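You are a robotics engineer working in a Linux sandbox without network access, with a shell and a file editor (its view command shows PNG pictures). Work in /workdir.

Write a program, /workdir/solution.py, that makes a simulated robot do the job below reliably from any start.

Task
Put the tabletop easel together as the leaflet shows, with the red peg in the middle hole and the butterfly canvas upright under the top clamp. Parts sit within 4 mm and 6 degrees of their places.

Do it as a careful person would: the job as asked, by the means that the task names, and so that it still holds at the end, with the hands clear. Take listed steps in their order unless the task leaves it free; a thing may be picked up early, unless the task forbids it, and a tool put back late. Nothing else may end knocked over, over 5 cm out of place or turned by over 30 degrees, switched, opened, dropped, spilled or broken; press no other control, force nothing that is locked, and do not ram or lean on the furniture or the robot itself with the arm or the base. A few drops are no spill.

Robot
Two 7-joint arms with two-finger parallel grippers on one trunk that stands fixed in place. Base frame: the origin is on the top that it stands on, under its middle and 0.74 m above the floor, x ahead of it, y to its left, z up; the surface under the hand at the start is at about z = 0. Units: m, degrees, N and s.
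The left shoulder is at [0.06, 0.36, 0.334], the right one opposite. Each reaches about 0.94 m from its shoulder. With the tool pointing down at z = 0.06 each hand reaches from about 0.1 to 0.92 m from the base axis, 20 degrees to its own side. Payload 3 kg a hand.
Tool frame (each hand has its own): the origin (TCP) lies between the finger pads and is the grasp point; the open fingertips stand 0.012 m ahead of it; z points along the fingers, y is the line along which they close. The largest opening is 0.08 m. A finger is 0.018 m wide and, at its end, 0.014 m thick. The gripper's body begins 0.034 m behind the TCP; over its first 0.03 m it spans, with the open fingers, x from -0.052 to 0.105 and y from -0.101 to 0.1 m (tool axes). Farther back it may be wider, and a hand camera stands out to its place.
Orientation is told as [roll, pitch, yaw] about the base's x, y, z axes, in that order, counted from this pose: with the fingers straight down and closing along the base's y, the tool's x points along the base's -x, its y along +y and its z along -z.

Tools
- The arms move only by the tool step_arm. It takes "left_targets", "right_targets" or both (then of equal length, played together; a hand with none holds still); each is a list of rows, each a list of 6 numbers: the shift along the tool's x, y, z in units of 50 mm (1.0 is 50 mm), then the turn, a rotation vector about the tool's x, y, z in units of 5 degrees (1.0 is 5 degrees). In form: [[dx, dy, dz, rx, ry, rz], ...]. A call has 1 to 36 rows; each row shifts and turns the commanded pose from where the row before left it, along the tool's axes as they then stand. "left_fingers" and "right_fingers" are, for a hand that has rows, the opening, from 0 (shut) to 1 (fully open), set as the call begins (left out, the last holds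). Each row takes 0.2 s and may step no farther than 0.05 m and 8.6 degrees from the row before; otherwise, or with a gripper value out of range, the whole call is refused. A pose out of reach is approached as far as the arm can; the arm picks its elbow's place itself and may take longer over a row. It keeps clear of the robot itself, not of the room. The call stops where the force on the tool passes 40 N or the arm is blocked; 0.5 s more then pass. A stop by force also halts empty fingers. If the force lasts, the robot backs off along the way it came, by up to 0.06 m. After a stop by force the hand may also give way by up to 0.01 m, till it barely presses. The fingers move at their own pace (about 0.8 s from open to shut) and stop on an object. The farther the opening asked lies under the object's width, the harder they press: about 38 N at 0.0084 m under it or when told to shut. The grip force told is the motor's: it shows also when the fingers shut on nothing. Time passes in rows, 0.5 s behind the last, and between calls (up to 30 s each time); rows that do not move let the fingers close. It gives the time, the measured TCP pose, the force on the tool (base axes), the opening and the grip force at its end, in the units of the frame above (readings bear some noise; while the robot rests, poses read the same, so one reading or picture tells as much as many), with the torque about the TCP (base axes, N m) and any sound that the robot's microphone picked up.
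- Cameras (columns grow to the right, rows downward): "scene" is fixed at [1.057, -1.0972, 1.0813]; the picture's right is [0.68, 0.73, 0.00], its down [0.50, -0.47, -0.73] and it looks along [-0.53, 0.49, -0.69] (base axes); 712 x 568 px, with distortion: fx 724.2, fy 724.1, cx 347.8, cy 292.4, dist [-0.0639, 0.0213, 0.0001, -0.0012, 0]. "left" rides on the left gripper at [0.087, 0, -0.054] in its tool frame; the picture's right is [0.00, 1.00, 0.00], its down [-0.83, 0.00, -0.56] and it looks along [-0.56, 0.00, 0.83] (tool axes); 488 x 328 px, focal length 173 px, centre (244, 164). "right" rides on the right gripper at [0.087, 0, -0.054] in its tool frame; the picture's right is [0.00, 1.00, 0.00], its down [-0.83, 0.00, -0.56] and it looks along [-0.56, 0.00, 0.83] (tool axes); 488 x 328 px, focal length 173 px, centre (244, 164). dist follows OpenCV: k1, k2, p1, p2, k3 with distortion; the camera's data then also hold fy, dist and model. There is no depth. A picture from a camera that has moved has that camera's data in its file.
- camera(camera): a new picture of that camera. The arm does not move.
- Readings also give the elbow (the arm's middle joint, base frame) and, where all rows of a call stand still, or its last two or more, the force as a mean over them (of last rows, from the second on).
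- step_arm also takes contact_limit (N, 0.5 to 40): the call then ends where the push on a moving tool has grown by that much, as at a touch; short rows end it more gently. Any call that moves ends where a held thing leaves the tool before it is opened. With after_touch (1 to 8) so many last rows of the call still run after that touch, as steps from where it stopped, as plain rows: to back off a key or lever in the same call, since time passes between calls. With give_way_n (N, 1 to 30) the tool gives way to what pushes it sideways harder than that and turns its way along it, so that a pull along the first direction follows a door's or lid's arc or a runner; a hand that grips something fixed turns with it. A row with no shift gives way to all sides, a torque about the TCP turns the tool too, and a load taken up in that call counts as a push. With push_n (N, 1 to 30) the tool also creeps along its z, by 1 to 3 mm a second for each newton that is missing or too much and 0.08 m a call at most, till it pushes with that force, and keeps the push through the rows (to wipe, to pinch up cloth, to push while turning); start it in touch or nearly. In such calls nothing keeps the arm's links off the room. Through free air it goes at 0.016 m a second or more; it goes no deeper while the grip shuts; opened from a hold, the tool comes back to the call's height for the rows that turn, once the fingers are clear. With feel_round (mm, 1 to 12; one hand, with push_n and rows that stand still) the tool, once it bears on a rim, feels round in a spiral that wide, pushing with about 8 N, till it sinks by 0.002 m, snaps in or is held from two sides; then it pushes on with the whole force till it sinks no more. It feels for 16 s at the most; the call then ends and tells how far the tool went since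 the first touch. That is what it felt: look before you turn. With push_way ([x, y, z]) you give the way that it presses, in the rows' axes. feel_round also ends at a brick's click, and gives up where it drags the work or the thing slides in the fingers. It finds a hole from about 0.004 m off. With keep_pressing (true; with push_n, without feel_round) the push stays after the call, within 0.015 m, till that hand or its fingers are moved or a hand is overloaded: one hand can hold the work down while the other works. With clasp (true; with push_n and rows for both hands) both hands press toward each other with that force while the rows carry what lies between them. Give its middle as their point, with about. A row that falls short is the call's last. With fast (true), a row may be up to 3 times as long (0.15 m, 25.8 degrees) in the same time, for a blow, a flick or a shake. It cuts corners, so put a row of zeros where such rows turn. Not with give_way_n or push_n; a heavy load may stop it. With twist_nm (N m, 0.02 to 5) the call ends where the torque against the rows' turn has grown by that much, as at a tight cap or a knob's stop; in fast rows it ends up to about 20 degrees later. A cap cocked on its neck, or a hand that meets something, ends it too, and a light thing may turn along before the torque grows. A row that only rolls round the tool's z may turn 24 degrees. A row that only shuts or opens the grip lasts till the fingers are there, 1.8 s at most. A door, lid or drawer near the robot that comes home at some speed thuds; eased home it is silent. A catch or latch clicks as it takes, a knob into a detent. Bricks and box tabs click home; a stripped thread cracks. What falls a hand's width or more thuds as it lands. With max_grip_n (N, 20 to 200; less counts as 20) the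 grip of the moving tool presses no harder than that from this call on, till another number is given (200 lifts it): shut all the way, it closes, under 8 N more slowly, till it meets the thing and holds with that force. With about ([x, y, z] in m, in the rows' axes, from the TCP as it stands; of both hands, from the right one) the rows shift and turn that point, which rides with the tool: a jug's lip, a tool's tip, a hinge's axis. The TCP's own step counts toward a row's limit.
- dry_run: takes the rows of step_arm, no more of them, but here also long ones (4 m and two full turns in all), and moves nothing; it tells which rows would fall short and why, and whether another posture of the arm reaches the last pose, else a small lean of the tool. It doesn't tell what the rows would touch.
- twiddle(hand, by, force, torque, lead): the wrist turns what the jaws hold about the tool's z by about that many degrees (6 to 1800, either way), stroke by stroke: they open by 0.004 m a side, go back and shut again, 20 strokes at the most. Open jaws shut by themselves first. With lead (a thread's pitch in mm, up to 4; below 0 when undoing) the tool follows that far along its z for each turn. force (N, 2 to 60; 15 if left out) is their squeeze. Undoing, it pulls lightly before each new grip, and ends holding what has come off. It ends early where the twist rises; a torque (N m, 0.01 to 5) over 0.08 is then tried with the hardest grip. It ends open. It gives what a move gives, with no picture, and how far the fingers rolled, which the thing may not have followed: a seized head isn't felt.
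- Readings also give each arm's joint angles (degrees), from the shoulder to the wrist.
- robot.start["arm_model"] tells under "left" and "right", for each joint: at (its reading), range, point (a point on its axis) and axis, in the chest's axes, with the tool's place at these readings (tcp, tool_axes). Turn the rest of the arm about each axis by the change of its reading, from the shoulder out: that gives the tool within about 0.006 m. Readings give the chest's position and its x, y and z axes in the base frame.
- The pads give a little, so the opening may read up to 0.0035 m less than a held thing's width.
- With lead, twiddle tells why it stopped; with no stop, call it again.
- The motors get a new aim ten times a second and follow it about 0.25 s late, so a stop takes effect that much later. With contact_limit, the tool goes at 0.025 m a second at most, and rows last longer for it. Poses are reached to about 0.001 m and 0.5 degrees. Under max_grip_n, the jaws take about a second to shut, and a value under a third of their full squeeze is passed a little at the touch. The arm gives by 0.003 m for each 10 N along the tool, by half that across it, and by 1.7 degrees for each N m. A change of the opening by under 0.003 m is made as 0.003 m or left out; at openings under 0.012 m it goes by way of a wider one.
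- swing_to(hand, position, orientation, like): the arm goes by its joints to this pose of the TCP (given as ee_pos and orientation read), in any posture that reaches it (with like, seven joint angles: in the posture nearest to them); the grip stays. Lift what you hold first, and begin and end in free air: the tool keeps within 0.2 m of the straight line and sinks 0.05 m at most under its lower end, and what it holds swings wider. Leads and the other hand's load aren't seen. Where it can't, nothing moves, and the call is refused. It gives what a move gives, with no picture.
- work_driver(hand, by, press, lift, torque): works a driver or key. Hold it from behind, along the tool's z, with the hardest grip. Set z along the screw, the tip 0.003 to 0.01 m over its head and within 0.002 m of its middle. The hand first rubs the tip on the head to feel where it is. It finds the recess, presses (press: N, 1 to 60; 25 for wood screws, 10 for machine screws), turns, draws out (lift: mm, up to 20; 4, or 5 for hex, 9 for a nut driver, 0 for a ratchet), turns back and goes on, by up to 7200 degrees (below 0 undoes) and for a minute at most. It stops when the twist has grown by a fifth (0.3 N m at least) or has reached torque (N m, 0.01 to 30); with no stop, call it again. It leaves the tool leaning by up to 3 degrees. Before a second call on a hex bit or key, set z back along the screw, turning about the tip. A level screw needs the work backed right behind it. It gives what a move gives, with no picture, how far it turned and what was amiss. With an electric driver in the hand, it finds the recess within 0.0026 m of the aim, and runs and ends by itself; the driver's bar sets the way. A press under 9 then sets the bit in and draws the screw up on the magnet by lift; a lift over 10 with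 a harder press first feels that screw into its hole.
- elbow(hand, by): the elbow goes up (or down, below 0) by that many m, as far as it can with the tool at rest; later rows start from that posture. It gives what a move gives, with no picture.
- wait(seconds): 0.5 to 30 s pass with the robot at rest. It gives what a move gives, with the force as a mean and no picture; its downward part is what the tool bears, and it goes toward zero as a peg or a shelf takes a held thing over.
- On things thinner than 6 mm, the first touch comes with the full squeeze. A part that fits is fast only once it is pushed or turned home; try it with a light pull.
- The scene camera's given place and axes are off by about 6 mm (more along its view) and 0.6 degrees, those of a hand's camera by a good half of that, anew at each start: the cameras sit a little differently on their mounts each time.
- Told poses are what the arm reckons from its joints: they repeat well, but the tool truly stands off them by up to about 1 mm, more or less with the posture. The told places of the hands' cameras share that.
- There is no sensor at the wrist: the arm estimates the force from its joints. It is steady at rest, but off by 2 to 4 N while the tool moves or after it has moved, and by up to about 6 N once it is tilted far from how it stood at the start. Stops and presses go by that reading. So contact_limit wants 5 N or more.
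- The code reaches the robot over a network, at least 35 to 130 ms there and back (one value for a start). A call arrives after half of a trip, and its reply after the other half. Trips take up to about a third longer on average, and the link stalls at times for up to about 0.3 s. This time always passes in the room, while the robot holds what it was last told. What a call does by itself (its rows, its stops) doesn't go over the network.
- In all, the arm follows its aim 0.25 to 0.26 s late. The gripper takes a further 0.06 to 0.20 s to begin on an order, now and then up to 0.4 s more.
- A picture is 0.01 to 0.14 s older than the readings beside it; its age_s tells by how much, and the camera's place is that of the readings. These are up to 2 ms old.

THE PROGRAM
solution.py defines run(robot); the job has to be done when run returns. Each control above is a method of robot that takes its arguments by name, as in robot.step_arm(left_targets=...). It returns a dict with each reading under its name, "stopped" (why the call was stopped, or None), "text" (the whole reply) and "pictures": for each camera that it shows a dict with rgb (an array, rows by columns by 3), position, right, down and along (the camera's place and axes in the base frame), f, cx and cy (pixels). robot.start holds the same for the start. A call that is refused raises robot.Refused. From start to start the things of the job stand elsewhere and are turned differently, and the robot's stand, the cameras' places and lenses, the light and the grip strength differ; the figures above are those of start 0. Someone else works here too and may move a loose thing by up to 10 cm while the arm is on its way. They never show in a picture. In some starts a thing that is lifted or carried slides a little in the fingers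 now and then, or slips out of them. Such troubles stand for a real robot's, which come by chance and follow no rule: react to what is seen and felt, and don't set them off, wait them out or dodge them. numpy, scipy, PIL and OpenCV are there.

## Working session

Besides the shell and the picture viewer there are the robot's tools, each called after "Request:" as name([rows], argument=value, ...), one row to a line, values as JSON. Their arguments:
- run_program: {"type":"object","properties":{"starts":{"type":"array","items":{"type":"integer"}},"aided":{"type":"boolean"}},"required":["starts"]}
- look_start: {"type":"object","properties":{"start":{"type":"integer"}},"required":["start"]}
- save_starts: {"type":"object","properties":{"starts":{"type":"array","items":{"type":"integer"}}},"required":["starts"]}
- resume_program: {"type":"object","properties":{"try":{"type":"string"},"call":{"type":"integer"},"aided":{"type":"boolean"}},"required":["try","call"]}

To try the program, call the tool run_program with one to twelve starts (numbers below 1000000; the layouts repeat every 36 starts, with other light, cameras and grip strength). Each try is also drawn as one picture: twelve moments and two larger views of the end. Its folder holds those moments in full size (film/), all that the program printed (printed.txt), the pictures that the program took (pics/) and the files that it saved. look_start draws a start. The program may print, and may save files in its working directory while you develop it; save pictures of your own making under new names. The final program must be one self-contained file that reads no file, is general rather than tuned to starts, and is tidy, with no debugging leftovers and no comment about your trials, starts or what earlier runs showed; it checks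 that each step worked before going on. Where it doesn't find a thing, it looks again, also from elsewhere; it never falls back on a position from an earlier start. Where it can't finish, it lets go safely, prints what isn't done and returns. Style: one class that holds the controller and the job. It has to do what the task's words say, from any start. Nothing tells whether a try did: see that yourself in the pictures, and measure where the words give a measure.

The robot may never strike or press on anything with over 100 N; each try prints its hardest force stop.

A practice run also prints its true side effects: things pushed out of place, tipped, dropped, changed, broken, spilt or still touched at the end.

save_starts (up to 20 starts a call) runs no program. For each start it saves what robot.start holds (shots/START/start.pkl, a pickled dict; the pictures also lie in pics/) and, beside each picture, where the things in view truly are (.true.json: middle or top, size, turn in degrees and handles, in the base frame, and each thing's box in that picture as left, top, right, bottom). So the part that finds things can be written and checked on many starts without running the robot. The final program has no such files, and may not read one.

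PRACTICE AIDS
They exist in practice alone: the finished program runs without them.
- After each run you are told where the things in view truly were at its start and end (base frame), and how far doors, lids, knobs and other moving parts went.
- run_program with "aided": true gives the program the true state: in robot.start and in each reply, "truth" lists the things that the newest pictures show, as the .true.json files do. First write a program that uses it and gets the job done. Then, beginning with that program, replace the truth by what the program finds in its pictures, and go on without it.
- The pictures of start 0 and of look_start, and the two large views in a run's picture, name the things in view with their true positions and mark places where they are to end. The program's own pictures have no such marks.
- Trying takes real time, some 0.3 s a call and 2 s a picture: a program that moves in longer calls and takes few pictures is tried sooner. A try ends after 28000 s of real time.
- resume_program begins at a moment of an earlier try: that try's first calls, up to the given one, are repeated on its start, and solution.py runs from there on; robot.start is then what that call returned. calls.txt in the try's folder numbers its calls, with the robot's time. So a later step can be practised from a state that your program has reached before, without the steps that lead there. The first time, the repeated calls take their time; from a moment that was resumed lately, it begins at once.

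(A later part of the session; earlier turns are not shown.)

View /workdir/runs/052_start108/film.png

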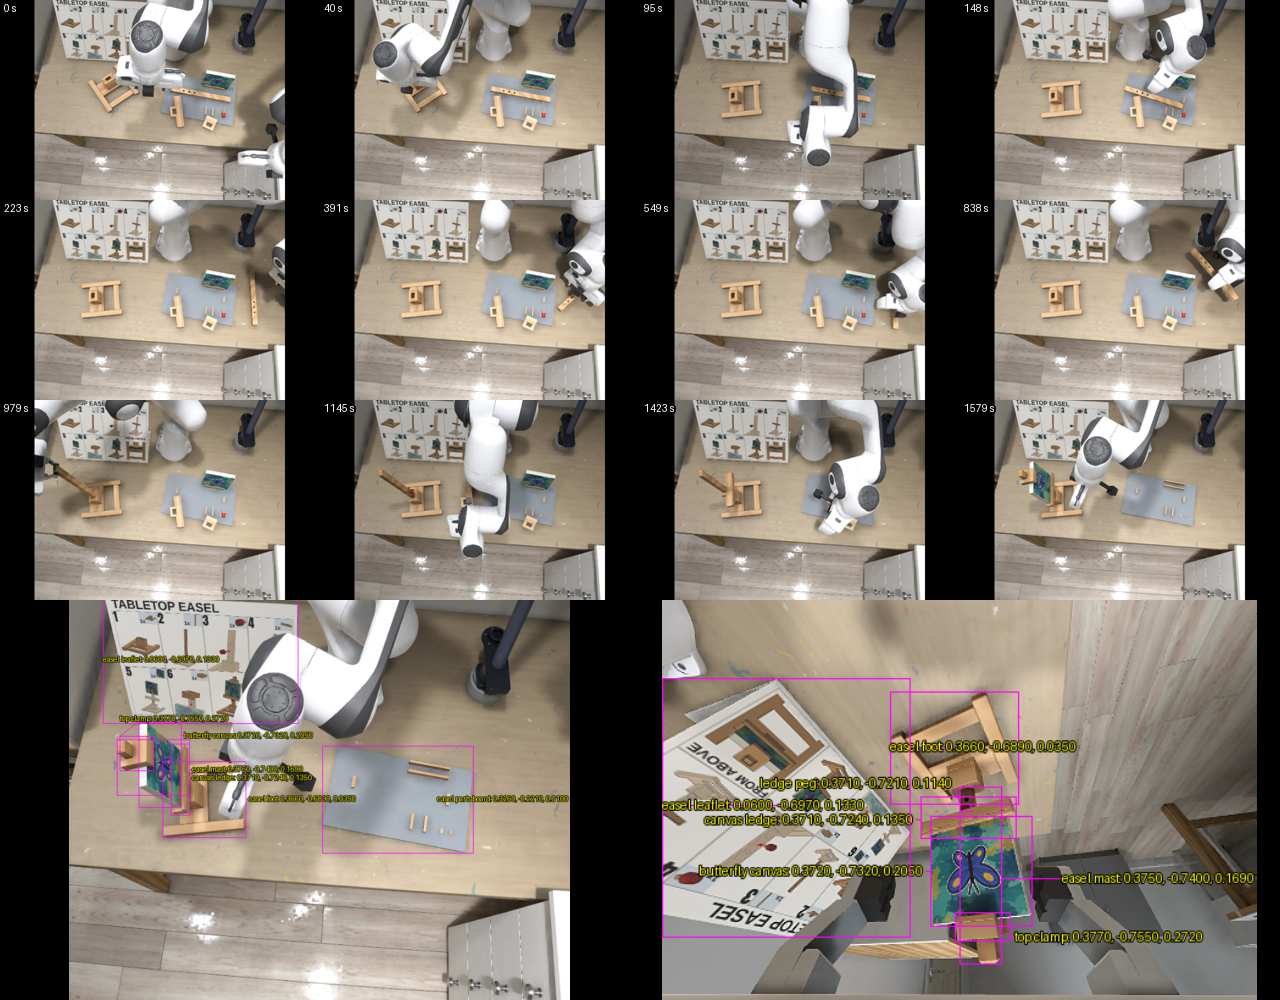

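```bash
cd /workdir; wc -l dev/core.py dev/job.py dev/log.py; cat dev/mk.sh; cat dev/core.py
```

```text
  958 dev/core.py
  444 dev/job.py
  120 dev/log.py
 1522 total
#!/bin/bash
# usage: [DROPS='{...}' SALT=n] mk.sh [run call]
cd /workdir; cat dev/core.py dev/job.py > dev/easel.py
cat dev/easel.py dev/log.py > solution.py
if [ -n "$1" ]; then echo "RESUME = ('$1', $2)" >> solution.py; else echo "RESUME = None" >> solution.py; fi
if [ -n "$DROPS" ]; then echo "DROPS, SALT = $DROPS, ${SALT:-0}" >> solution.py; fi
python3 -m py_compile solution.py && python3 -m pyflakes dev/easel.py 2>/dev/null; true
"""Puts the tabletop easel together with the right arm, guided by its hand camera.

Lengths are in mm and angles in degrees. A pose is a 4x4 matrix, and a box is the 4x4 matrix
that maps the cube [-1, 1]^3 onto it. In a part's frame x is its width, -y its front and z up.
"""
import contextlib
import itertools

import cv2
import numpy as np
from numpy.linalg import inv, norm
from scipy.spatial.transform import Rotation


def move(x=0.0, y=0.0, z=0.0):
    pose = np.eye(4)
    pose[:3, 3] = x, y, z
    return pose


def turn(axes, degrees):
    pose = np.eye(4)
    pose[:3, :3] = Rotation.from_euler(axes, degrees, degrees=True).as_matrix()
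    return pose


def twist(six):
    """The pose for a shift and a rotation vector."""
    pose = move(*six[:3])
    pose[:3, :3] = Rotation.from_rotvec(six[3:], degrees=True).as_matrix()
    return pose


def untwist(pose):
    return np.r_[pose[:3, 3], Rotation.from_matrix(pose[:3, :3]).as_rotvec(degrees=True)]


def apply(pose, points):
    return np.asarray(points) @ pose[:3, :3].T + pose[:3, 3]


def bearing(pose):
    return np.degrees(np.arctan2(pose[1, 0], pose[0, 0]))


def pointing(point, into, ahead, tilt):
    """The tool at a point: its fingers point along into, tilted towards ahead, the side that its camera is on."""
    pose = move(*point)
    pose[:3, :3] = np.c_[ahead, np.cross(into, ahead), into]
    return pose @ turn('y', tilt)


def levelled(pose, column):
    """The pose turned about its origin so that one of its axes comes level."""
    axis, origin = pose[:3, column], move(*pose[:3, 3])
    return origin @ twist(np.r_[0, 0, 0, np.degrees(np.cross(axis, axis * (1, 1, 0)))]) @ inv(origin) @ pose


def blocks(*spans):
    """Boxes from spans (x0, x1, y0, y1, z0, z1)."""
    return np.array([move(*np.add(s[::2], s[1::2]) / 2) @ np.diag([*np.abs(np.subtract(s[1::2], s[::2])) / 2, 1])
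                     for s in spans]).reshape(-1, 4, 4)


def collar(half, front, back, low, high):
    """Four boxes round the hole that takes the mast."""
    x, y = 12.4, 8.4
    return blocks((-half, -x, front, back, low, high), (x, half, front, back, low, high),
                  (-x, x, front, -y, low, high), (-x, x, y, back, low, high))


X, Y, Z = np.eye(3)
DOWN = turn('y', 180)
LENS = np.array([87, 0, -54])
STEPS = ('foot', 'mast', 'peg', 'ledge', 'canvas', 'clamp')
SOCKET, SOCKET_DEPTH = move(0, 28.5, 66.2) @ turn('x', -12), 40
MAST, HOLES = 290, (62, 88, 114)
SHAPES = {
    'foot': np.r_[blocks((-87, -63, -95, 95, 0, 18.3), (63, 87, -95, 95, 0, 18.3), (-63, 63, -85.6, -61.3, 0, 16.5),
                         (-63, 63, -11.6, 56.4, 0, 16.5)), SOCKET @ collar(28, -20, 20, -56, 0)],
    'mast': blocks((-12, 12, -8, 8, 0, MAST - 3.5), (-9.5, 9.5, -5.5, 5.5, MAST - 3.5, MAST)),
    'peg': blocks((-6, 6, -18, 0, -6, 6), (-2.5, 2.5, 0, 20, -2.5, 2.5)),
    'ledge': np.r_[collar(24, -36, 19, 0, 18), blocks((-75, -24, -36, -3.8, 0, 18), (24, 75, -36, -3.8, 0, 18),
                                                      (-75, 75, -36, -29.6, 18, 25))],
    'canvas': blocks((-65, 65, -8.5, 8.5, 0, 130)),
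    'clamp': np.r_[collar(26, -36, 19, 0, 18), blocks((-26, 26, -36, -29.6, -7, 0))],
    'board': blocks((-170, 170, -105, 105, 0, 6)),
    'leaflet': move(0, -96, 0) @ turn('x', -19.5) @ blocks((-210, 210, 0, 3, 0, 281)),
}
MIDDLES = {'foot': (0, 0, 10), 'mast': (0, 0, 145), 'peg': (0, -5, 0), 'ledge': (0, -15, 9), 'canvas': (0, 0, 65),
           'clamp': (0, -8.5, 9), 'board': (0, 0, 3), 'leaflet': (0, -96, 0)}
# The rests, rails and cradle on the parts board.
FIXTURES = blocks((-118, -108, -2, 32, 6, 13), (108, 118, -2, 32, 6, 13), (15, 105, 62, 98, 6, 20),
                  (32, 39, -78, -37, 6, 14), (64, 71, -78, -37, 6, 14), (104, 136, -72, -59, 6, 9))
TABLE = blocks((-500, 1200, -1200, 1200, -100, 0))
# The trunk, the arms' bases and the furniture beyond the table.
ROOM = blocks((-22, 22, -22, 22, 0, 1200), (-130, 75, -48, 48, 0, 110), (-90, 140, -450, -270, 0, 200),
              (-90, 140, 270, 450, 0, 200), (440, 1000, 100, 700, -700, 200))
# Balls that stand for an arm: a place along its joints, a joint and a step aside along its axis, and the radius.
BALLS = np.array([(1, 1, -75, 65), (1, 1, 75, 65), (1.5, 1, 0, 60), (2, 3, 0, 60), (3, 3, -55, 58), (3, 3, 55, 58), (3.2, 5, 0, 65),
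                  (3.4, 5, 0, 65), (3.6, 5, 0, 65), (3.8, 5, 0, 65), (4, 5, 0, 70), (3.75, 5, 70, 42), (4, 5, 75, 52)])
HAND = blocks((-20, 20, -102, 102, -50, -36), (-32, 32, -102, 102, -104, -50), (-52, -28, -16, 16, -85, -47))
WRIST = np.r_[blocks((-44, 44, -44, 44, -290, -104), (-35, 35, -95, -44, -160, -110), (28, 85, -10, 10, -100, -70)),
              move(93, 0, -68.5) @ turn('y', -34) @ blocks((-12, 12, -14, 14, -17, 17))]
# Each part's host, and its place on the host. The mast leans back as far as its socket lets it.
SAG = move(z=20) @ turn('x', -0.9) @ move(z=-20)
PLACES = {'mast': ('foot', SOCKET @ move(z=-SOCKET_DEPTH)), 'peg': ('mast', move(0, -8, HOLES[1])),
          'ledge': ('mast', move(z=HOLES[1] + 8.5)), 'canvas': ('ledge', move(0, -17.5, 18)),
          'clamp': ('mast', move(z=HOLES[1] + 8.5 + 18 + 130))}
# How each thing lies at first, and a mix of red, green and blue in which its top stands out.
RESTS = {'foot': move(), 'board': move(), 'leaflet': move(), 'mast': move(145, 0, 21) @ turn('zy', (-90, -90)),
         'peg': move(z=14.5), 'ledge': move(z=6), 'clamp': move(z=12), 'canvas': move(z=6)}
# The ways in which a fallen part may come to rest: turns about x and y, and the height of what it lies on.
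FALLS = {'foot': [(0, 0, 3)], 'mast': [(90, 0, 3), (0, 90, 3), (90, 0, 18), (0, 90, 18)], 'peg': [(0, 0, 3), (90, 0, 3)],
         'ledge': [(x, 0, 3) for x in (0, 180, 90, -90)] + [(0, 0, 18)],
         'canvas': [(x, 0, 3) for x in (0, 25, 45, 62, 74, 82, 90)] + [(90, 0, 20)],
         'clamp': [(x, 0, 3) for x in (0, 180, 90, -90)] + [(0, 90, 3), (0, -90, 3)]}
# The turns that leave the canvas's outline as it is.
TWINS = {'canvas': [move(z=65) @ turn('yz', (a, b)) @ move(z=-65) for a in (0, 90, 180, 270) for b in (0, 180)]}
# Where a part can be held however it lies: a point, the axis along which the fingers close, and the width.
HOLDS = {'foot': [], 'mast': [((0, 0, z), axis, width) for z in (100, 145, 190) for axis, width in ((X, 24), (Y, 16))],
         'peg': [((0, -9, 0), X, 17), ((0, -9, 0), Z, 17)], 'canvas': [((x, 0, z), Y, 17) for x in (-48, 48) for z in (17, 113)],
         'ledge': [((0, 8, 9), X, 48), ((0, -8.5, 9), Y, 55)]
         + [(point, axis, width) for x in (-50, 50) for point, axis, width in (((x, -19.9, 9), Y, 32.2), ((x, -33, 12.5), Z, 25))],
         'clamp': [((0, -8.5, 9), X, 52), ((0, -8.5, 9), Y, 55), ((0, 10, 9), Z, 18)]}
# Level spots on and beside the board, in its frame.
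SPOTS = (-40, -20, 6), (-255, -40, 0), (255, -10, 0), (255, 60, 0)
BERTHS = {'mast': move(0, 15) @ turn('z', 180), 'peg': move(120, -55), 'canvas': move(60, 80)}
TINTS = {'peg': [(0.6, -0.9, 0.3)], 'board': [(-1, 0, 1)], 'leaflet': [(-0.5, 0, 1)]}
WOOD = [(1, 0, -1), (0.33, 0.33, 0.33)]
TABLE_TOP, TABLE_BACK = (100, 580, -900, 180), (-150, 250, -950, -500)
# Camera places for the survey, each with the hand's heading and pitch.
OUTLOOKS = (((420, -550, 330), -95, 15), ((350, -580, 380), -10, 20), ((400, -620, 320), 70, 15),
            ((420, -270, 320), 95, 15), ((370, -260, 380), 10, 20), ((420, -120, 330), -55, 15))
SEEDS = np.array([[a, -10, 0, 120, b, 60, c] for a in (-40, 30) for b in (-70, 0, 70) for c in (-150, -45, 60)], float)
PARKED = move(550, 170, 550) @ DOWN, np.array([22.0, 0, 0, 85, 0, 95, 22])
HOVER, HINGE, LEAN, CORNER = 60, 120, 15, np.array([12, 8])
TILTS, TRIES, SEEN = np.arange(-45, 53, 7.5), 12, 0.36


class Easel:
    """The arm's controller, its sight and the job."""

    def __init__(self, robot):
        self.robot = robot
        self.edges = {name: self.outline(name) for name in SHAPES}
        self.poses, self.built = {}, []
        self.target = self.held = self.in_hand = self.held_width = self.pickup = None
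        self.misses = self.fumbles = 0
        self.easel_lost = self.butterfly_seen = False
        self.random = np.random.default_rng(0)
        self.reply = robot.start
        self.use('right')
        picture = robot.start['pictures']['right']
        camera = move(*np.multiply(picture['position'], 1000))
        camera[:3, :3] = Rotation.from_matrix(np.c_[picture['right'], picture['down'], picture['along']]).as_matrix()
        self.mount = inv(self.tool) @ camera

    # ---- The arm's model

    def use(self, hand):
        """Makes this the arm that is moved and planned for. The other one stands still and is kept clear of."""
        self.load_arm('left' if hand == 'right' else 'right')
        self.other_arm = self.limbs(self.joints)
        self.load_arm(hand)

    def load_arm(self, hand):
        start, self.hand = self.robot.start, hand
        self.read(self.reply)
        self.aim, model = self.tool, start['arm_model'][hand]
        chest = move(*np.multiply(start['chest position'], 1000))
        chest[:3, :3] = np.transpose(start['chest axes'])
        self.zero, self.limits = np.array(model['at']), np.array(model['range'])
        self.pivots = apply(chest, np.multiply(model['point'], 1000))
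        self.axes = np.array(model['axis']) @ chest[:3, :3].T
        self.axes /= norm(self.axes, axis=1, keepdims=True)
        self.flange = chest @ move(*np.multiply(model['tcp'], 1000))
        self.flange[:3, :3] = Rotation.from_matrix(chest[:3, :3] @ np.transpose(model['tool_axes'])).as_matrix()

    def forward(self, postures):
        """Tool poses, joint places and joint axes for rows of joint angles."""
        count = len(postures)
        spins = Rotation.from_rotvec(((postures - self.zero)[..., None] * self.axes).reshape(-1, 3), degrees=True)
        spins = spins.as_matrix().reshape(count, 7, 3, 3)
        link = np.tile(np.eye(4), (count, 1, 1))
        points, axes = np.empty((2, count, 7, 3))
        for i in range(7):
            points[:, i], axes[:, i] = link[:, :3, :3] @ self.pivots[i] + link[:, :3, 3], link[:, :3, :3] @ self.axes[i]
            link[:, :3, :3] = link[:, :3, :3] @ spins[:, i]
            link[:, :3, 3] = points[:, i] - link[:, :3, :3] @ self.pivots[i]
        return link @ self.flange, points, axes

    def strain(self, postures):
        """How awkward postures are, and the slope of that."""
        low = np.maximum(35 - (postures - self.limits[:, 0]), 0)
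        high = np.maximum(35 - (self.limits[:, 1] - postures), 0)
        weights = np.array([0.3, 0, 1, 0, 0.4, 0, 0]) / 90 ** 2
        return (((low ** 2 + high ** 2) / 400 + weights * postures ** 2).sum(1),
                2 * ((high - low) / 400 + weights * postures))

    def inverse(self, pose, postures, steps=40):
        """Easy postures that reach the pose, each found from one of those given, and which of them do reach it."""
        for step in range(steps):
            tools, points, axes = self.forward(postures)
            twists = Rotation.from_matrix(pose[:3, :3] @ tools[:, :3, :3].transpose(0, 2, 1)).as_rotvec()
            error = np.c_[(pose[:3, 3] - tools[:, :3, 3]) / 250, twists]
            jacobian = np.concatenate([np.cross(axes, tools[:, None, :3, 3] - points) / 250, axes], axis=2)
            solver = jacobian @ inv(jacobian.transpose(0, 2, 1) @ jacobian + 0.005 * np.eye(6))
            ease = -np.clip(3 * self.strain(postures)[1], -0.1, 0.1) * (step < steps - 6)
            change = ease + (solver @ (error - (ease[:, None] @ jacobian)[:, 0])[..., None])[..., 0]
            change *= np.minimum(1, 0.4 / (np.abs(change).max(1, keepdims=True) + 1e-9))
            postures = np.clip(postures + np.degrees(change), self.limits[:, 0] + 4, self.limits[:, 1] - 4)
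        return postures, np.abs(error).max(1) < 0.003

    # ---- Clearance

    @staticmethod
    def gaps(boxes, others):
        """For each box a lower bound of its distance from the others, by separating axes."""
        a, b = boxes.reshape(-1, 4, 4), others
        faces = b[:, :3, :3] / norm(b[:, :3, :3], axis=1, keepdims=True)
        apart = (np.abs(np.einsum('ijk,jkl->ijl', a[:, None, :3, 3] - b[:, :3, 3], faces)) - norm(b[:, :3, :3], axis=1)
                 - np.abs(a[:, None, :3, :3].transpose(0, 1, 3, 2) @ faces).sum(2)).max(2)
        i, j = np.nonzero(apart < 30)
        u, v = a[i, :3, :3].transpose(0, 2, 1), b[j, :3, :3].transpose(0, 2, 1)
        axes = np.concatenate([u, v, np.cross(u[:, :, None], v[:, None]).reshape(-1, 9, 3) + 1e-9], axis=1)
        axes /= norm(axes, axis=2, keepdims=True)
        spread = np.abs(axes @ np.concatenate([u, v], axis=1).transpose(0, 2, 1)).sum(2)
        apart[i, j] = (np.abs(axes @ (a[i, :3, 3] - b[j, :3, 3])[..., None])[..., 0] - spread).max(1)
        return apart.min(1).reshape(boxes.shape[:-2])

    @staticmethod
    def fingers(inner, outer):
        """The room that the fingers take between two openings."""
        return blocks(*[(-x, x, side * inner / 2, side * (outer / 2 + thick), low, high) for side in (-1, 1)
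                        for x, thick, low, high in ((9, 14, -8, 12), (10, 20, -22, -8), (11, 26, -36, -22))])

    def obstacles(self, *without):
        boxes = [self.other_arm, TABLE, ROOM] + [pose @ SHAPES[name] for name, pose in self.poses.items() if name not in (*without, self.held)]
        if 'board' in self.poses:
            boxes.append(self.poses['board'] @ FIXTURES)
        return np.concatenate(boxes)

    def balls(self, postures):
        """The middles of the arm's balls, as poses. The left arm is the mirror image of the right."""
        _, points, axes = self.forward(postures)
        shares, aside = np.maximum(1 - np.abs(BALLS[:, :1] - np.arange(7)), 0), BALLS[:, 2:3] * (1 if self.hand == 'right' else -1)
        balls = np.tile(np.eye(4), (len(points), len(BALLS), 1, 1))
        balls[..., :3, 3] = shares @ points + aside * axes[:, BALLS[:, 1].astype(int)]
        return balls

    def limbs(self, posture):
        """Boxes that stand for the arm from its shoulder to its fingertips."""
        cubes = self.balls(posture[None])[0] @ blocks(*np.outer(BALLS[:, 3], (-1, 1) * 3))
        return np.r_[cubes, self.forward(posture[None])[0][0] @ np.r_[HAND, WRIST, self.fingers(0, 80)]]

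    def arm_gaps(self, postures, obstacles):
        """The clearance of elbow and forearm from the obstacles and from the wall behind them."""
        balls, radii = self.balls(postures)[:, BALLS[:, 0] >= 3], BALLS[BALLS[:, 0] >= 3, 3]
< truncated lines 272-739 >
...-- Planning

    @staticmethod
    def grips(name):
        """Ways to hold a part: a cost, the tool's pose in the part's frame, and the width held."""
        if name == 'foot':
            return [(abs(tilt - 10) / 60, SOCKET @ pointing((0, 0, -17), -Z, ahead, tilt), 56 if ahead[1] else 40)
                    for ahead in (X, -X, Y, -Y) for tilt in (-30, -12, 0, 12, 30, 45)]
        if name == 'mast':
            return [(abs(tilt - 52) / 10 + abs(z - 276) / 20 + high / 3, pointing(z * Z + high * up, -up, -Z, tilt), 24 if up[1] else 16)
                    for up in (X, -X, Y, -Y) for z in (276, 280, 262) for tilt in (52, 45, 35) for high in (2, 7.5)]
        if name == 'peg':
            return [(abs(tilt + 20) / 5 + height - 9, pointing((0, -16, height), -Z, -Y, tilt), 17)
                    for tilt in (-25, -20, -15) for height in (9, 9.8)]
        if name == 'ledge':
            return [(abs(tilt - 45) / 10 + abs(x - 62) / 10 + (z - 17) / 3, pointing((side * x, -19.9, z), -Z, -side * X, tilt), 32.2)
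                    for side in (-1, 1) for x in (56, 62, 68, 74) for tilt in (45, 38, 30) for z in (17, 20)]
        if name == 'canvas':
            return [(abs(tilt - 42) / 10 + (18 - inset) / 8, pointing((side * (65 - inset), 0, 131 - inset), -Z, -side * X, tilt), 17)
                    for side in (-1, 1) for tilt in (50, 42, 34, 25) for inset in (18, 10)]
        return [(abs(tilt - 32) / 15 + (z - 17) / 3, pointing((0, -8.5, z) - back * ahead, -Z, ahead, tilt), 52 if ahead[1] else 55)
                for ahead in (X, -X, Y, -Y) for tilt in (42, 32, 20, 8) for back in (4, 12) for z in (17, 20)]

    def holds(self, name):
        """Ways to lift a part however it lies, told as the grips are."""
        found = []
        for (point, axis, width), into, side, tilt, back in itertools.product(HOLDS[name], (X, Y, Z, -X, -Y, -Z), (-1, 1), TILTS, (0, 6, 11)):
            if not axis @ into and into @ self.poses[name][2, :3] < -0.55:
                grip = pointing(point, into, side * np.cross(axis, into), tilt) @ move(z=-back)
                if self.gaps(grip @ np.r_[self.fingers(width + 2, width + 22), HAND, WRIST], SHAPES[name]).min() > 0:
                    found.append((back / 6, grip, width))
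        return found

    @staticmethod
    def backed(tool, distance):
        """The tool drawn back from a grip: upwards, or lengthwise where one finger is over the other."""
        return tool @ move(z=-distance) if abs(tool[2, 1]) > 0.25 else move(z=distance) @ tool

    def goals(self, name):
        """The ways in which a part may go in, each with a cost: the part's pose in place and, for the mast, its lean."""
        if name == 'foot':
            return [(0, move(self.poses['board'][0, 3] + 40, -690) @ turn('z', -170), None)]
        host, place = PLACES[name]
        goal = self.poses[host] @ place
        if name == 'mast':
            return [(cost, goal @ turn('z', spin), np.array([side, front])) for side in (-1, 1)
                    for cost, spin, front in ((0, 0, -1), (5, 180, 1))]
        if name == 'peg':
            return [(abs(roll) / 60, goal @ turn('y', roll), None) for roll in (-40, 40, -55, 55)]
        return [(0, goal, None)]

    @staticmethod
    def leaning(goal, lean, angle, inset, depth):
        """The mast leaning both ways, with its low corner so far inside the socket's corner and below the rim."""
        return (goal @ move(*lean * (CORNER - inset), SOCKET_DEPTH - depth)
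                @ twist((0, 0, 0, -lean[1] * angle, lean[0] * angle, 0)) @ move(*-lean * CORNER))

    def approach(self, name, goal, lean, grip):
        """A part's poses on its way home: in sight of its host, at the entry, and in place."""
        back = 20 * (self.misses % 2)
        if name == 'mast':
            entry = self.leaning(goal, lean, LEAN, 5, -8)
            return [move(*(goal @ grip)[:2, 2] * -(60 + back), 25) @ entry, entry, goal]
        if name == 'foot':
            offsets = (0, 0, 30), (0, 0, 30)
        elif name == 'peg':
            offsets = (0, -26, 0) - (65 + back) * grip[:3, 2], (0, -22, 0) - 25 * grip[:3, 2]
        elif name == 'canvas':
            offsets = (0, -45 - back, 25), (0, -1, 12)
        else:
            rise = MAST - PLACES[name][1][2, 3]
            offsets = (0, -90 - back, rise + 12), (0, 0, rise + 4)
        return [goal @ move(*offset) for offset in offsets] + [goal]

    def tightness(self, tools, boxes, obstacles):
        """A cost that grows as the hand comes near things; the fingertips may come nearer than the rest."""
        gaps = self.gaps(np.array(tools)[:, None] @ np.r_[boxes, HAND, WRIST], obstacles).min(0)
        tips, rest = gaps[:len(boxes)].min(), gaps[len(boxes):].min()
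        return np.inf if tips < -1.5 or rest < 1 else 3 / (tips + 2) + 6 / rest

    def plan_placing(self, name, grip, width):
        """The cheapest way to put a part in place with this grip: the cost, which goal, and the posture to begin in."""
        obstacles = self.obstacles(name)
        best = (np.inf, None, None)
        for index, (cost, goal, lean) in enumerate(self.goals(name)):
            tools = [pose @ grip for pose in self.approach(name, goal, lean, grip)]
            tools.append(tools[-1] @ move(z=-HOVER))
            between = tools[1] @ twist(untwist(inv(tools[1]) @ tools[2]) / 2)
            cost += self.tightness(tools + [between], self.fingers(width, width + 14), obstacles)
            if cost < best[0]:
                strain, posture = self.posture(tools, obstacles)
                best = min(best, (cost + strain, index, posture), key=lambda option: option[0])
        return best

    def plan_parking(self, name, grip, width):
        """The cheapest way to set a part down on a free spot, as far as can be right way up: cost, tool pose and posture."""
        obstacles, options = self.obstacles(name), []
        load, fingers = inv(grip) @ SHAPES[name], self.fingers(width, width + 14)
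        for spot, heading, tilt in itertools.product(SPOTS, range(0, 360, 45), TILTS):
            spot = apply(self.poses['board'], spot)
            tool = pointing(spot, -Z, turn('z', heading)[:3, 0], tilt)
            up, boxes = (tool @ inv(grip))[2, :3], tool @ np.r_[load, fingers, HAND, WRIST]
            if np.abs(up).max() > 0.99:
                tool[2, 3] += spot[2] + 4 - (boxes[:, 2, 3] - np.abs(boxes[:, 2, :3]).sum(1)).min()
                part = tool @ inv(grip)
                wrong = {'mast': abs(up[2]), 'peg': abs(up[1])}.get(name, 1 - up[2])
                cramped = max(420 - norm((spot - self.pivots[0])[:2]), 0)
                cost = 15 * wrong + apply(part, MIDDLES[name])[2] / 10 + cramped / 40 + self.random.uniform(0, 2)
                options.append((cost + self.tightness([tool], np.r_[load, fingers], obstacles), tool))
        for cost, tool in sorted(options, key=lambda option: option[0])[:12]:
            strain, posture = self.posture([move(z=HOVER) @ tool, tool], obstacles)
            if cost + strain < np.inf:
                return cost + strain, tool, posture
        return np.inf, None, None

    def reaches(self, paths, opening, obstacles):
        """Those paths of the tool that are clear and that the arm can follow: a cost, the path and the posture to begin in."""
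        for tools in paths:
            cost = self.tightness(tools, self.fingers(opening, opening), obstacles)
            strain, posture = self.posture(tools, obstacles) if cost < 10 else (np.inf, None)
            if strain < np.inf:
                yield cost + strain, tools, posture

    @staticmethod
    def clasps(side):
        """Ways to set one corner of the shut fingertips on the flat canvas's side, in the frame of the hinge."""
        for (camera, lean), yaw, roll in itertools.product(((1, 12), (1, 22), (-1, 35)), (-50, -30, -12, 12, 30, 50), (-14, 0, 14)):
            grip = turn('xy', (roll, yaw)) @ pointing((0, 0, 0), -Y, camera * side * X, -camera * lean)
            corners = apply(grip, [(x, y, 12) for x in (-9, 9) for y in (-14, 14)])
            corner = corners[np.argmin(side * corners[:, 0])]
            height = corner[1] - corners[:, 1].min()
            if height < 11:
                yield move(65 * side, max(height - 6.5, 0)) @ move(*-corner) @ grip

    def hinge_paths(self, obstacles):
        """Paths for a hinge near an edge of the flat canvas, the shortest first: lifted level, over a free spot and down."""
        paths = []
        for hinge in self.poses['canvas'] @ TWINS['canvas'] @ move(z=HINGE):
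            level = move(*-hinge[:3, 3]) @ levelled(hinge, 0)
            upright = turn('z', bearing(hinge)) @ move(z=4) @ SHAPES['canvas']
            for spot in [hinge[:3, 3] * (1, 1, 0), *apply(self.poses['board'], SPOTS)]:
                if hinge[2, 1] > 0 and self.gaps(move(*spot) @ upright, obstacles).min() > 3:
                    lowering = [move(*spot + (HINGE + rise) * Z) @ level for rise in (40, -3)]
                    paths.append([hinge, move(*hinge[:2, 3], HINGE + 45) @ level, *lowering])
        return sorted(paths, key=lambda path: norm(path[1] - path[2]) + self.random.uniform(0, 100))

    def clasp_options(self, hand, side, path, obstacles):
        """The ways for one hand to go along a hinge's path: a cost, its side, grip and posture, and its limbs on the way."""
        self.use(hand)
        frames, options = [move(z=HOVER) @ path[0] @ move(x=10 * side), *path], []
        for cost, tools, posture in self.reaches([frames @ grip for grip in self.clasps(side)], 0, obstacles):
            postures = list(itertools.accumulate(tools, lambda last, tool: self.inverse(tool, last[None], 20)[0][0], initial=posture))
            if np.abs(np.array(postures)[..., None] - self.limits).min() > 12:
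                options.append((cost, (side, inv(path[0]) @ tools[1], posture), [self.limbs(posture) for posture in postures]))
        return options

    def plan_clasping(self):
        """A way to take the flat canvas between both hands: the hinge's path, and each hand's side, grip and posture."""
        obstacles = self.obstacles('canvas')[len(self.other_arm):]
        for path in self.hinge_paths(obstacles)[:10]:
            side = 1 if path[0][1, 0] < 0 else -1
            pairs = itertools.product(self.clasp_options('left', -side, path, obstacles), self.clasp_options('right', side, path, obstacles))
            for left, right in sorted(pairs, key=lambda pair: pair[0][0] + pair[1][0]):
                if all(self.gaps(*limbs).min() > 12 for limbs in zip(left[2], right[2])):
                    return path, {'left': left[1], 'right': right[1]}
        return ()

    def drags(self, obstacles):
        """Ways to shift the flat canvas, the best first: over nothing new, and to where both hands reach it well."""
        canvas, ways = self.poses['canvas'], []
        x, y, _ = apply(canvas, MIDDLES['canvas'])
        heading = bearing(canvas)
        start, floor = move(x, y), turn('z', heading) @ blocks((-65, 65, -65, 65, 2, 40))
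        before = np.array([self.gaps(start @ floor, box[None])[0] for box in obstacles])
        walls = (before > 0) | (obstacles[:, 2, 3] > 30)
        for dx, dy, yaw in self.random.uniform((-80, -150, -40), (160, 150, 40), (800, 3)):
            frames = np.array([start @ twist((dx * k, dy * k, 0, 0, 0, yaw * k)) for k in np.linspace(0, 1, 7)])
            gaps = np.array([self.gaps(frames @ floor, box[None]).min() for box in obstacles[walls & (before < 220)]])
            if np.all(gaps > np.minimum(before[walls & (before < 220)], 7) - 2):
                off = np.hypot(x + dx - self.poses['board'][0, 3] - 50, max(abs(y + dy + 220) - 120, 0))
                ways.append((off / 15 + abs((heading + yaw + 25) % 90 - 45) / 15, frames[::3] @ inv(start)))
        return [shifts for _, shifts in sorted(ways, key=lambda way: way[0])]

    def plan_dragging(self):
        """A way to drag the flat canvas under two fingertips: the tool's poses and a posture."""
        obstacles, face = self.obstacles('canvas'), apply(self.poses['canvas'], MIDDLES['canvas']) + 26 * Z
        for shifts in self.drags(obstacles[len(self.other_arm) + 1:])[:24:4]:
            for ahead, tilts in ((0, (-28, 0, 28)), (15, (-43, 43))):
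                presses = [pointing(face + ahead * X, -Z, turn('z', heading)[:3, 0], tilt) for heading in range(0, 360, 30) for tilt in tilts]
                options = list(self.reaches([[move(z=HOVER) @ press, *shifts @ press] for press in presses], 70, obstacles))
                if options:
                    return min(options, key=lambda option: option[0])[1:]
        return ()

    def plan_grasp(self, name, grips, plan_next):
        """The best of these grips for taking a part and going on with it: the grip, its slant, width and opening, and a posture.

        On a part that lies askew the fingers may close at a slant, on the level, which sets it straight.
        """
        pose, obstacles, options = self.poses[name], self.obstacles(name), []
        for cost, grip, width in grips:
            ways = [(0.5, move(), 22), (0.9, move(), 12)]
            if 0.1 < abs((pose @ grip)[2, 1]) < 0.5:
                ways.append((5, inv(pose @ grip) @ levelled(pose @ grip, 1), 24))
            for extra, slant, spare in ways:
                tools = [self.backed(pose @ grip @ slant, distance) for distance in (HOVER, 40, 20, 8, 0)]
                extra += self.tightness(tools, self.fingers(width, width + spare), obstacles)
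                extra += self.random.uniform(0, 2) * max(self.fumbles - 1, 0)
                options.append((cost + extra, grip, slant, width, width + spare, [tools[0], tools[-1]]))
        best = (np.inf,)
        for cost, grip, slant, width, opening, tools in sorted(options, key=lambda option: option[0]):
            if cost + 1 >= best[0]:
                break
            strain, posture = self.posture(tools, obstacles)
            if cost + strain < best[0]:
                cost += strain + plan_next(name, grip, width)[0]
                best = min(best, (cost, grip, slant, width, opening, posture), key=lambda option: option[0])
        return best[1:]

    def hindrances(self, name):
        """The neighbours that have to go, if that is enough to get hold of a part."""
        gaps = {part: self.gaps(self.poses[name] @ SHAPES[name], self.poses[part] @ SHAPES[part]).min()
                for part in STEPS[len(self.built):] if part != name}
        known, near = self.poses, sorted((part for part in gaps if gaps[part] < 80), key=gaps.get)
        for count in range(len(near)):
            self.poses = {part: pose for part, pose in known.items() if part not in near[:count + 1]}
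            plan = self.plan_clasping() if self.flat(name) else self.plan_grasp(name, self.holds(name), self.plan_parking)
            self.poses = known
            if plan:
                return near[count::-1]
        return []
```

```bash
cd /workdir; sed -n 268,505p dev/core.py
```

```text
            postures, reached = self.inverse(pose, before, 20 if index else 40)
            if index:
                reached &= np.abs(postures - before).max(1) < 70
            else:
                first = postures
            cost += np.where(reached, self.strain(postures)[0], np.inf) / len(poses)
            cost += np.where(self.arm_gaps(postures, obstacles) > 5, 0, np.inf)
            if np.isinf(cost).all():
                break
        cost += 0.1 * (((first - self.joints) / 90) ** 2).sum(1)
        return cost.min(), first[cost.argmin()]

    # ---- Motion

    def read(self, reply):
        self.reply = reply
        self.tool = move(*np.multiply(reply[f'{self.hand}_ee_pos'], 1000)) @ turn('xyz', reply[f'{self.hand}_orientation']) @ DOWN
        self.joints = np.array(reply[f'{self.hand}_joint angles'])
        self.opening = reply[f'{self.hand}_grip_width'] * 1000

    def accept(self, reply, aim):
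        """Takes in the reply to a move that aimed the tool at a pose, and returns why it was stopped, if it was."""
        self.read(reply)
        self.aim = self.tool if reply['stopped'] else aim @ twist(0.3 * untwist(inv(aim) @ self.tool))
        if self.held and self.opening < self.held_width - 5:
            name, self.held = self.held, None
            self.poses.pop(name)
            raise RuntimeError(f'the {name} slipped out of the fingers')
        return reply['stopped']

    def swing(self, pose, posture):
        """Moves the arm by its joints, and tells whether it found a way."""
        angles = Rotation.from_matrix((pose @ DOWN)[:3, :3]).as_euler('xyz', degrees=True)
        try:
            reply = self.robot.swing_to(hand=self.hand, position=(pose[:3, 3] / 1000).tolist(), orientation=angles.tolist(),
                                        like=[float(angle) for angle in posture])
        except self.robot.Refused:
            return False
        if self.accept(reply, pose):
            raise RuntimeError(f'the {self.hand} arm was stopped on its way')
        return True

    @staticmethod
    def rows(poses):
        return [(untwist(inv(a) @ b) / (50, 50, 50, 5, 5, 5)).round(6).tolist() for a, b in zip(poses, poses[1:])]

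    @staticmethod
    def line(start, end, step, angle=6):
        """Poses on the straight way from one to another, the last included, at most a step and an angle apart."""
        way = untwist(inv(start) @ end)
        count = int(max(norm(way[:3]) / step, norm(way[3:]) / angle)) + 1
        return [start @ twist(way * (k + 1) / count) for k in range(count)]

    def step(self, **arguments):
        try:
            self.read(self.robot.step_arm(**arguments))
        except self.robot.Refused as refusal:
            raise RuntimeError(f'the arm refused a move: {refusal}') from refusal
        return self.reply

    def follow(self, poses, **options):
        """Steps the tool through poses, a row for each, and returns why it was stopped, if it was."""
        rows = self.rows([self.aim, *poses])
        for k in range(0, len(rows), 36):
            if self.accept(self.step(**{f'{self.hand}_targets': rows[k:k + 36]}, **options), poses[:k + 36][-1]):
                return self.reply['stopped']
        return ''

    def slide(self, goal, step=20.0, touch=None, about=(0, 0, 0)):
        """Moves a point of the tool straight to the goal, so many mm a row, and tells whether it was stopped."""
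        start, way = self.aim @ move(*about), untwist(inv(self.aim @ move(*about)) @ goal @ move(*about))
        count = int(max(norm(goal[:3, 3] - self.aim[:3, 3]) / step, norm(way[3:]) / 6)) + 1
        poses = [start @ twist(way * (k + 1) / count) @ inv(move(*about)) for k in range(count)]
        stopped = self.follow(poses, **({'contact_limit': touch} if touch else {}))
        if "row's line" in stopped:
            share = apply(inv(start) @ self.tool, about) @ way[:3] / (way[:3] @ way[:3] + 1e-6)
            self.aim = start @ twist(way * share) @ inv(move(*about))
        return bool(stopped)

    def jaws(self, opening):
        self.follow([self.aim], **{f'{self.hand}_fingers': min(opening / 80, 1.0)})

    def hand_gaps(self, tools, obstacles):
        """The clearance of the hand and its load at each tool pose."""
        body = [HAND, WRIST, self.fingers(self.opening, self.opening)]
        if self.held:
            body.append(self.in_hand @ SHAPES[self.held])
        return self.gaps(np.array(tools)[:, None] @ np.concatenate(body), obstacles).min(1)

    def open_air(self, pose, obstacles):
        """The lowest pose straight above this one where the hand and its load have room to swing."""
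        poses = [move(z=rise) @ pose for rise in range(0, 220, 10)]
        gaps = self.hand_gaps(poses, obstacles)
        passable = np.minimum.accumulate(gaps) > min(gaps[0], 4) - 1
        return poses[np.argmax(np.minimum(gaps, 25) * passable)]

    @staticmethod
    def between(start, end, step):
        """Postures on the way from one to another, the last included, at most a step apart."""
        return np.linspace(start, end, int(norm(end - start) / step) + 2)[1:]

    def rate(self, stops, obstacles):
        """The cost of a route, and by what share it lacks clearance. A load should stay low and well inside the table."""
        postures = np.concatenate([stops[:1]] + [self.between(a, b, 4) for a, b in zip(stops, stops[1:])])
        tools = self.forward(postures)[0]
        gaps = np.minimum(self.hand_gaps(tools, obstacles), self.arm_gaps(postures, obstacles) + 20)
        near_ends = np.minimum(gaps[[0, -1]] - 2, 18) + 0.6 * norm(postures[:, None] - stops[[0, -1]], axis=2)
        wanted = np.minimum(near_ends.min(1), {None: 45, 'foot': 25}.get(self.held, 35))
        lack = np.maximum((wanted - gaps) / np.maximum(wanted, 15), 0)
        exposure = np.full(len(tools), 40.0)
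        if self.held:
            boxes = (tools @ self.in_hand)[:, None] @ SHAPES[self.held]
            stray = (np.abs(boxes[..., 0, 3] - self.poses['board'][0, 3] + 15) + np.abs(boxes[..., 0, :3]).sum(2)).max(1)
            exposure += boxes[:, 0, 2, 3] + 0.007 * stray ** 2
        return 10 * lack.max() + lack.sum() + exposure.sum() / 1000, lack.max()

    def route(self, start, end, obstacles):
        """Postures that lead clear of everything from one posture to another, found by shifting stops on the way."""
        def shifted(posture, shift, spin=(0, 0, 0)):
            return self.inverse(move(*shift) @ self.forward(posture[None])[0][0] @ twist((0, 0, 0, *spin)), posture[None], 10)[0][0]

        stops = np.array([start + share * (end - start) for share in (0, 0.15, 0.5, 0.8, 1)])
        cost, lack = self.rate(stops, obstacles)
        if lack < 0.05 and not self.held:
            return [start, end]
        places, straight = self.forward(stops)[0][:, :3, 3], stops
        for x, z in itertools.product((0, 45, 90), (60, 110, 170)):
            lane = [(self.poses['board'][0, 3] + x - places[k, 0] if self.held else 0, 0, z - places[k, 2]) for k in (1, 2, 3)]
            tried = np.array([start, *map(shifted, straight[1:4], lane), end])
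            cost, lack, stops = min((cost, lack, stops), (*self.rate(tried, obstacles), tried), key=lambda option: option[0])
        for trial in range(600):
            tried, (first, last) = stops.copy(), np.sort(self.random.integers(1, 4, 2))
            shift = self.random.normal(0, self.random.choice((15, 40, 120)), 3)
            spin = self.random.normal(0, self.random.choice((0, 12)), 3)
            tried[first:last + 1] = [shifted(stop, shift, spin) for stop in stops[first:last + 1]]
            cost, lack, stops = min((cost, lack, stops), (*self.rate(tried, obstacles), tried), key=lambda option: option[0])
            if lack < 0.1 + trial / 1200 and trial >= (350 if self.held else 20):
                return stops
        raise RuntimeError('no clear way was found')

    def advance(self, start, end):
        """Takes the arm from one posture to the next: a load in slow rows, the empty hand in a swing."""
        tools = self.forward(self.between(start, end, 2))[0]
        if self.held or not self.swing(tools[-1], end):
            if 'force' in self.follow(tools):
                raise RuntimeError('the hand met something on its way')
            self.probe(f'advance {np.abs(self.joints - end).max():.0f}')
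            if np.abs(self.joints - end).max() > 12:
                self.swing(tools[-1], end)
        if norm((self.tool - tools[-1])[:3, 3]) > 15:
            raise RuntimeError('the arm fell short on its way')

    def travel(self, pose, posture=None):
        """Rises to open air, moves the arm over and comes down to the pose."""
        obstacles = self.obstacles()
        if posture is None:
            cost, posture = self.posture([pose], obstacles)
            if np.isinf(cost):
                raise RuntimeError('a pose is out of reach')
        raised, above = self.open_air(self.aim, obstacles), self.open_air(pose, obstacles)
        if raised[2, 3] > self.aim[2, 3] + 1:
            self.slide(raised)
        stops = self.route(self.joints, self.inverse(above, posture[None])[0][0], obstacles)
        stops = [stops[0], *np.concatenate([self.between(a, b, 70) for a, b in zip(stops, stops[1:])])]
        for start, end in zip(stops, stops[1:]):
            self.advance(start, end)
        if above[2, 3] > pose[2, 3] + 1 and self.slide(pose, touch=8):
            raise RuntimeError('the hand met something on its way down')

    # ---- Sight

    @staticmethod
    def outline(name):
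        """Points along a thing's bevelled edges, each with the normals of the two faces that meet there."""
        def spoke(k):
            return np.array([np.cos(k * np.pi / 12), 0, np.sin(k * np.pi / 12)])

        def rim(radius, y, z, face, sense=1, step=1):
            return [(radius * spoke(k) + (0, y, z), face * Y, sense * spoke(k)) for k in np.arange(0, 24, step)]

        if name == 'peg':
            sides = [((8.5 if y < 0 else 3.75) * spoke(k) + y * Y, spoke(k - 0.5), spoke(k + 0.5))
                     for k in range(24) for y in np.arange(-16.5, 16, 1.5)]
            return np.array(rim(8.7, -17.3, 0, -1, step=0.4) + rim(8.7, 0, 0, 1, step=0.4) + rim(2.6, 20, 0, 1, step=3) + sides)
        found, unit = [], inv(SHAPES[name])
        for box, axis, s, t in itertools.product(SHAPES[name], range(3), (-1, 1), (-1, 1)):
            u, v, w = box[:3, axis], s * box[:3, (axis + 1) % 3], t * box[:3, (axis + 2) % 3]
            count = int(norm(u)) + 1
            points = box[:3, 3] + v + w + np.outer((2 * np.arange(count) + 1) / count - 1, u)
            v, w = v / norm(v), w / norm(w)
            for side in (v - w, w - v, v + w):
                local = (points + 0.2 * side) @ unit[:, :3, :3].transpose(0, 2, 1) + unit[:, None, :3, 3]
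                points = points[~(np.abs(local) <= 1).all(2).any(0)]
            found += [(point - 0.25 * (v + w), v, w) for point in points]
        if name == 'mast':
            for z, side in itertools.product(HOLES, (-1, 1)):
                found += rim(4, 8 * side, z, side, -1)
        return np.array(found)

    @staticmethod
    def hidden(boxes, points, eye):
        unit = inv(boxes)
        spin, length = unit[:, :3, :3].transpose(0, 2, 1), norm(eye - points, axis=1)
        start, way = points @ spin + unit[:, None, :3, 3], (eye - points) / length[:, None] @ spin + 1e-12
        enter, leave = ((-np.sign(way) - start) / way).max(2), ((np.sign(way) - start) / way).min(2)
        return (np.minimum(leave, length) - np.maximum(enter, 0) > 0.4).any(0)

    def look(self):
        picture = self.robot.camera(camera='right')['pictures']['right']
        hand = np.r_[HAND, self.fingers(self.opening - 2, self.opening + 4)]
        return {'image': cv2.GaussianBlur(picture['rgb'].astype(np.float32), (0, 0), 0.6), 'tool': self.tool,
                'f': picture['f'], 'centre': np.array([picture['cx'], picture['cy']]) - 0.5,
                'hand': self.tool @ move(1.5, 0, 1.5) @ hand}

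    def project(self, view, points):
        """Pixels, places in the camera's frame, and which points are in the picture."""
        local = apply(inv(view['tool'] @ self.mount), points)
        pixels = local[:, :2] / np.maximum(local[:, 2:], 1) * view['f'] + view['centre']
        return pixels, local, (local[:, 2] > 20) & (np.abs(pixels - view['centre']) < view['centre'] - 4).all(1)

    @staticmethod
    def colours(view, pixels):
        return cv2.remap(view['image'], pixels.astype(np.float32), None, cv2.INTER_LINEAR, borderMode=cv2.BORDER_REPLICATE)

    def visible(self, view, name, pose, boxes):
        edges, eye = self.edges[name], (view['tool'] @ self.mount)[:3, 3]
        points, normals = apply(pose, edges[:, 0]), edges[:, 1:] @ pose[:3, :3].T
        facing = np.einsum('nij,nj->ni', normals, eye - points) > 0
        sharp = ((normals[:, 0] * normals[:, 1]).sum(1) < 0.5) & (name != 'peg')
        _, local, inside = self.project(view, points)
        stride = 1 if name == 'peg' else np.clip(local[:, 2] // 120, 1, 3)
        keep = inside & facing.any(1) & (sharp | ~facing.all(1)) & (np.arange(len(points)) % stride == 0)
        keep[keep] = ~self.hidden(np.r_[boxes, view['hand']], (points + 0.25 * normals.sum(1))[keep], eye)
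        return edges[keep]

    def match(self, view, name, pose, edges, reach):
        """For each edge point the nearest clear edge in the picture: its pixel, outward normal and weight, and the glare there."""
        points = apply(pose, edges[:, 0])
```

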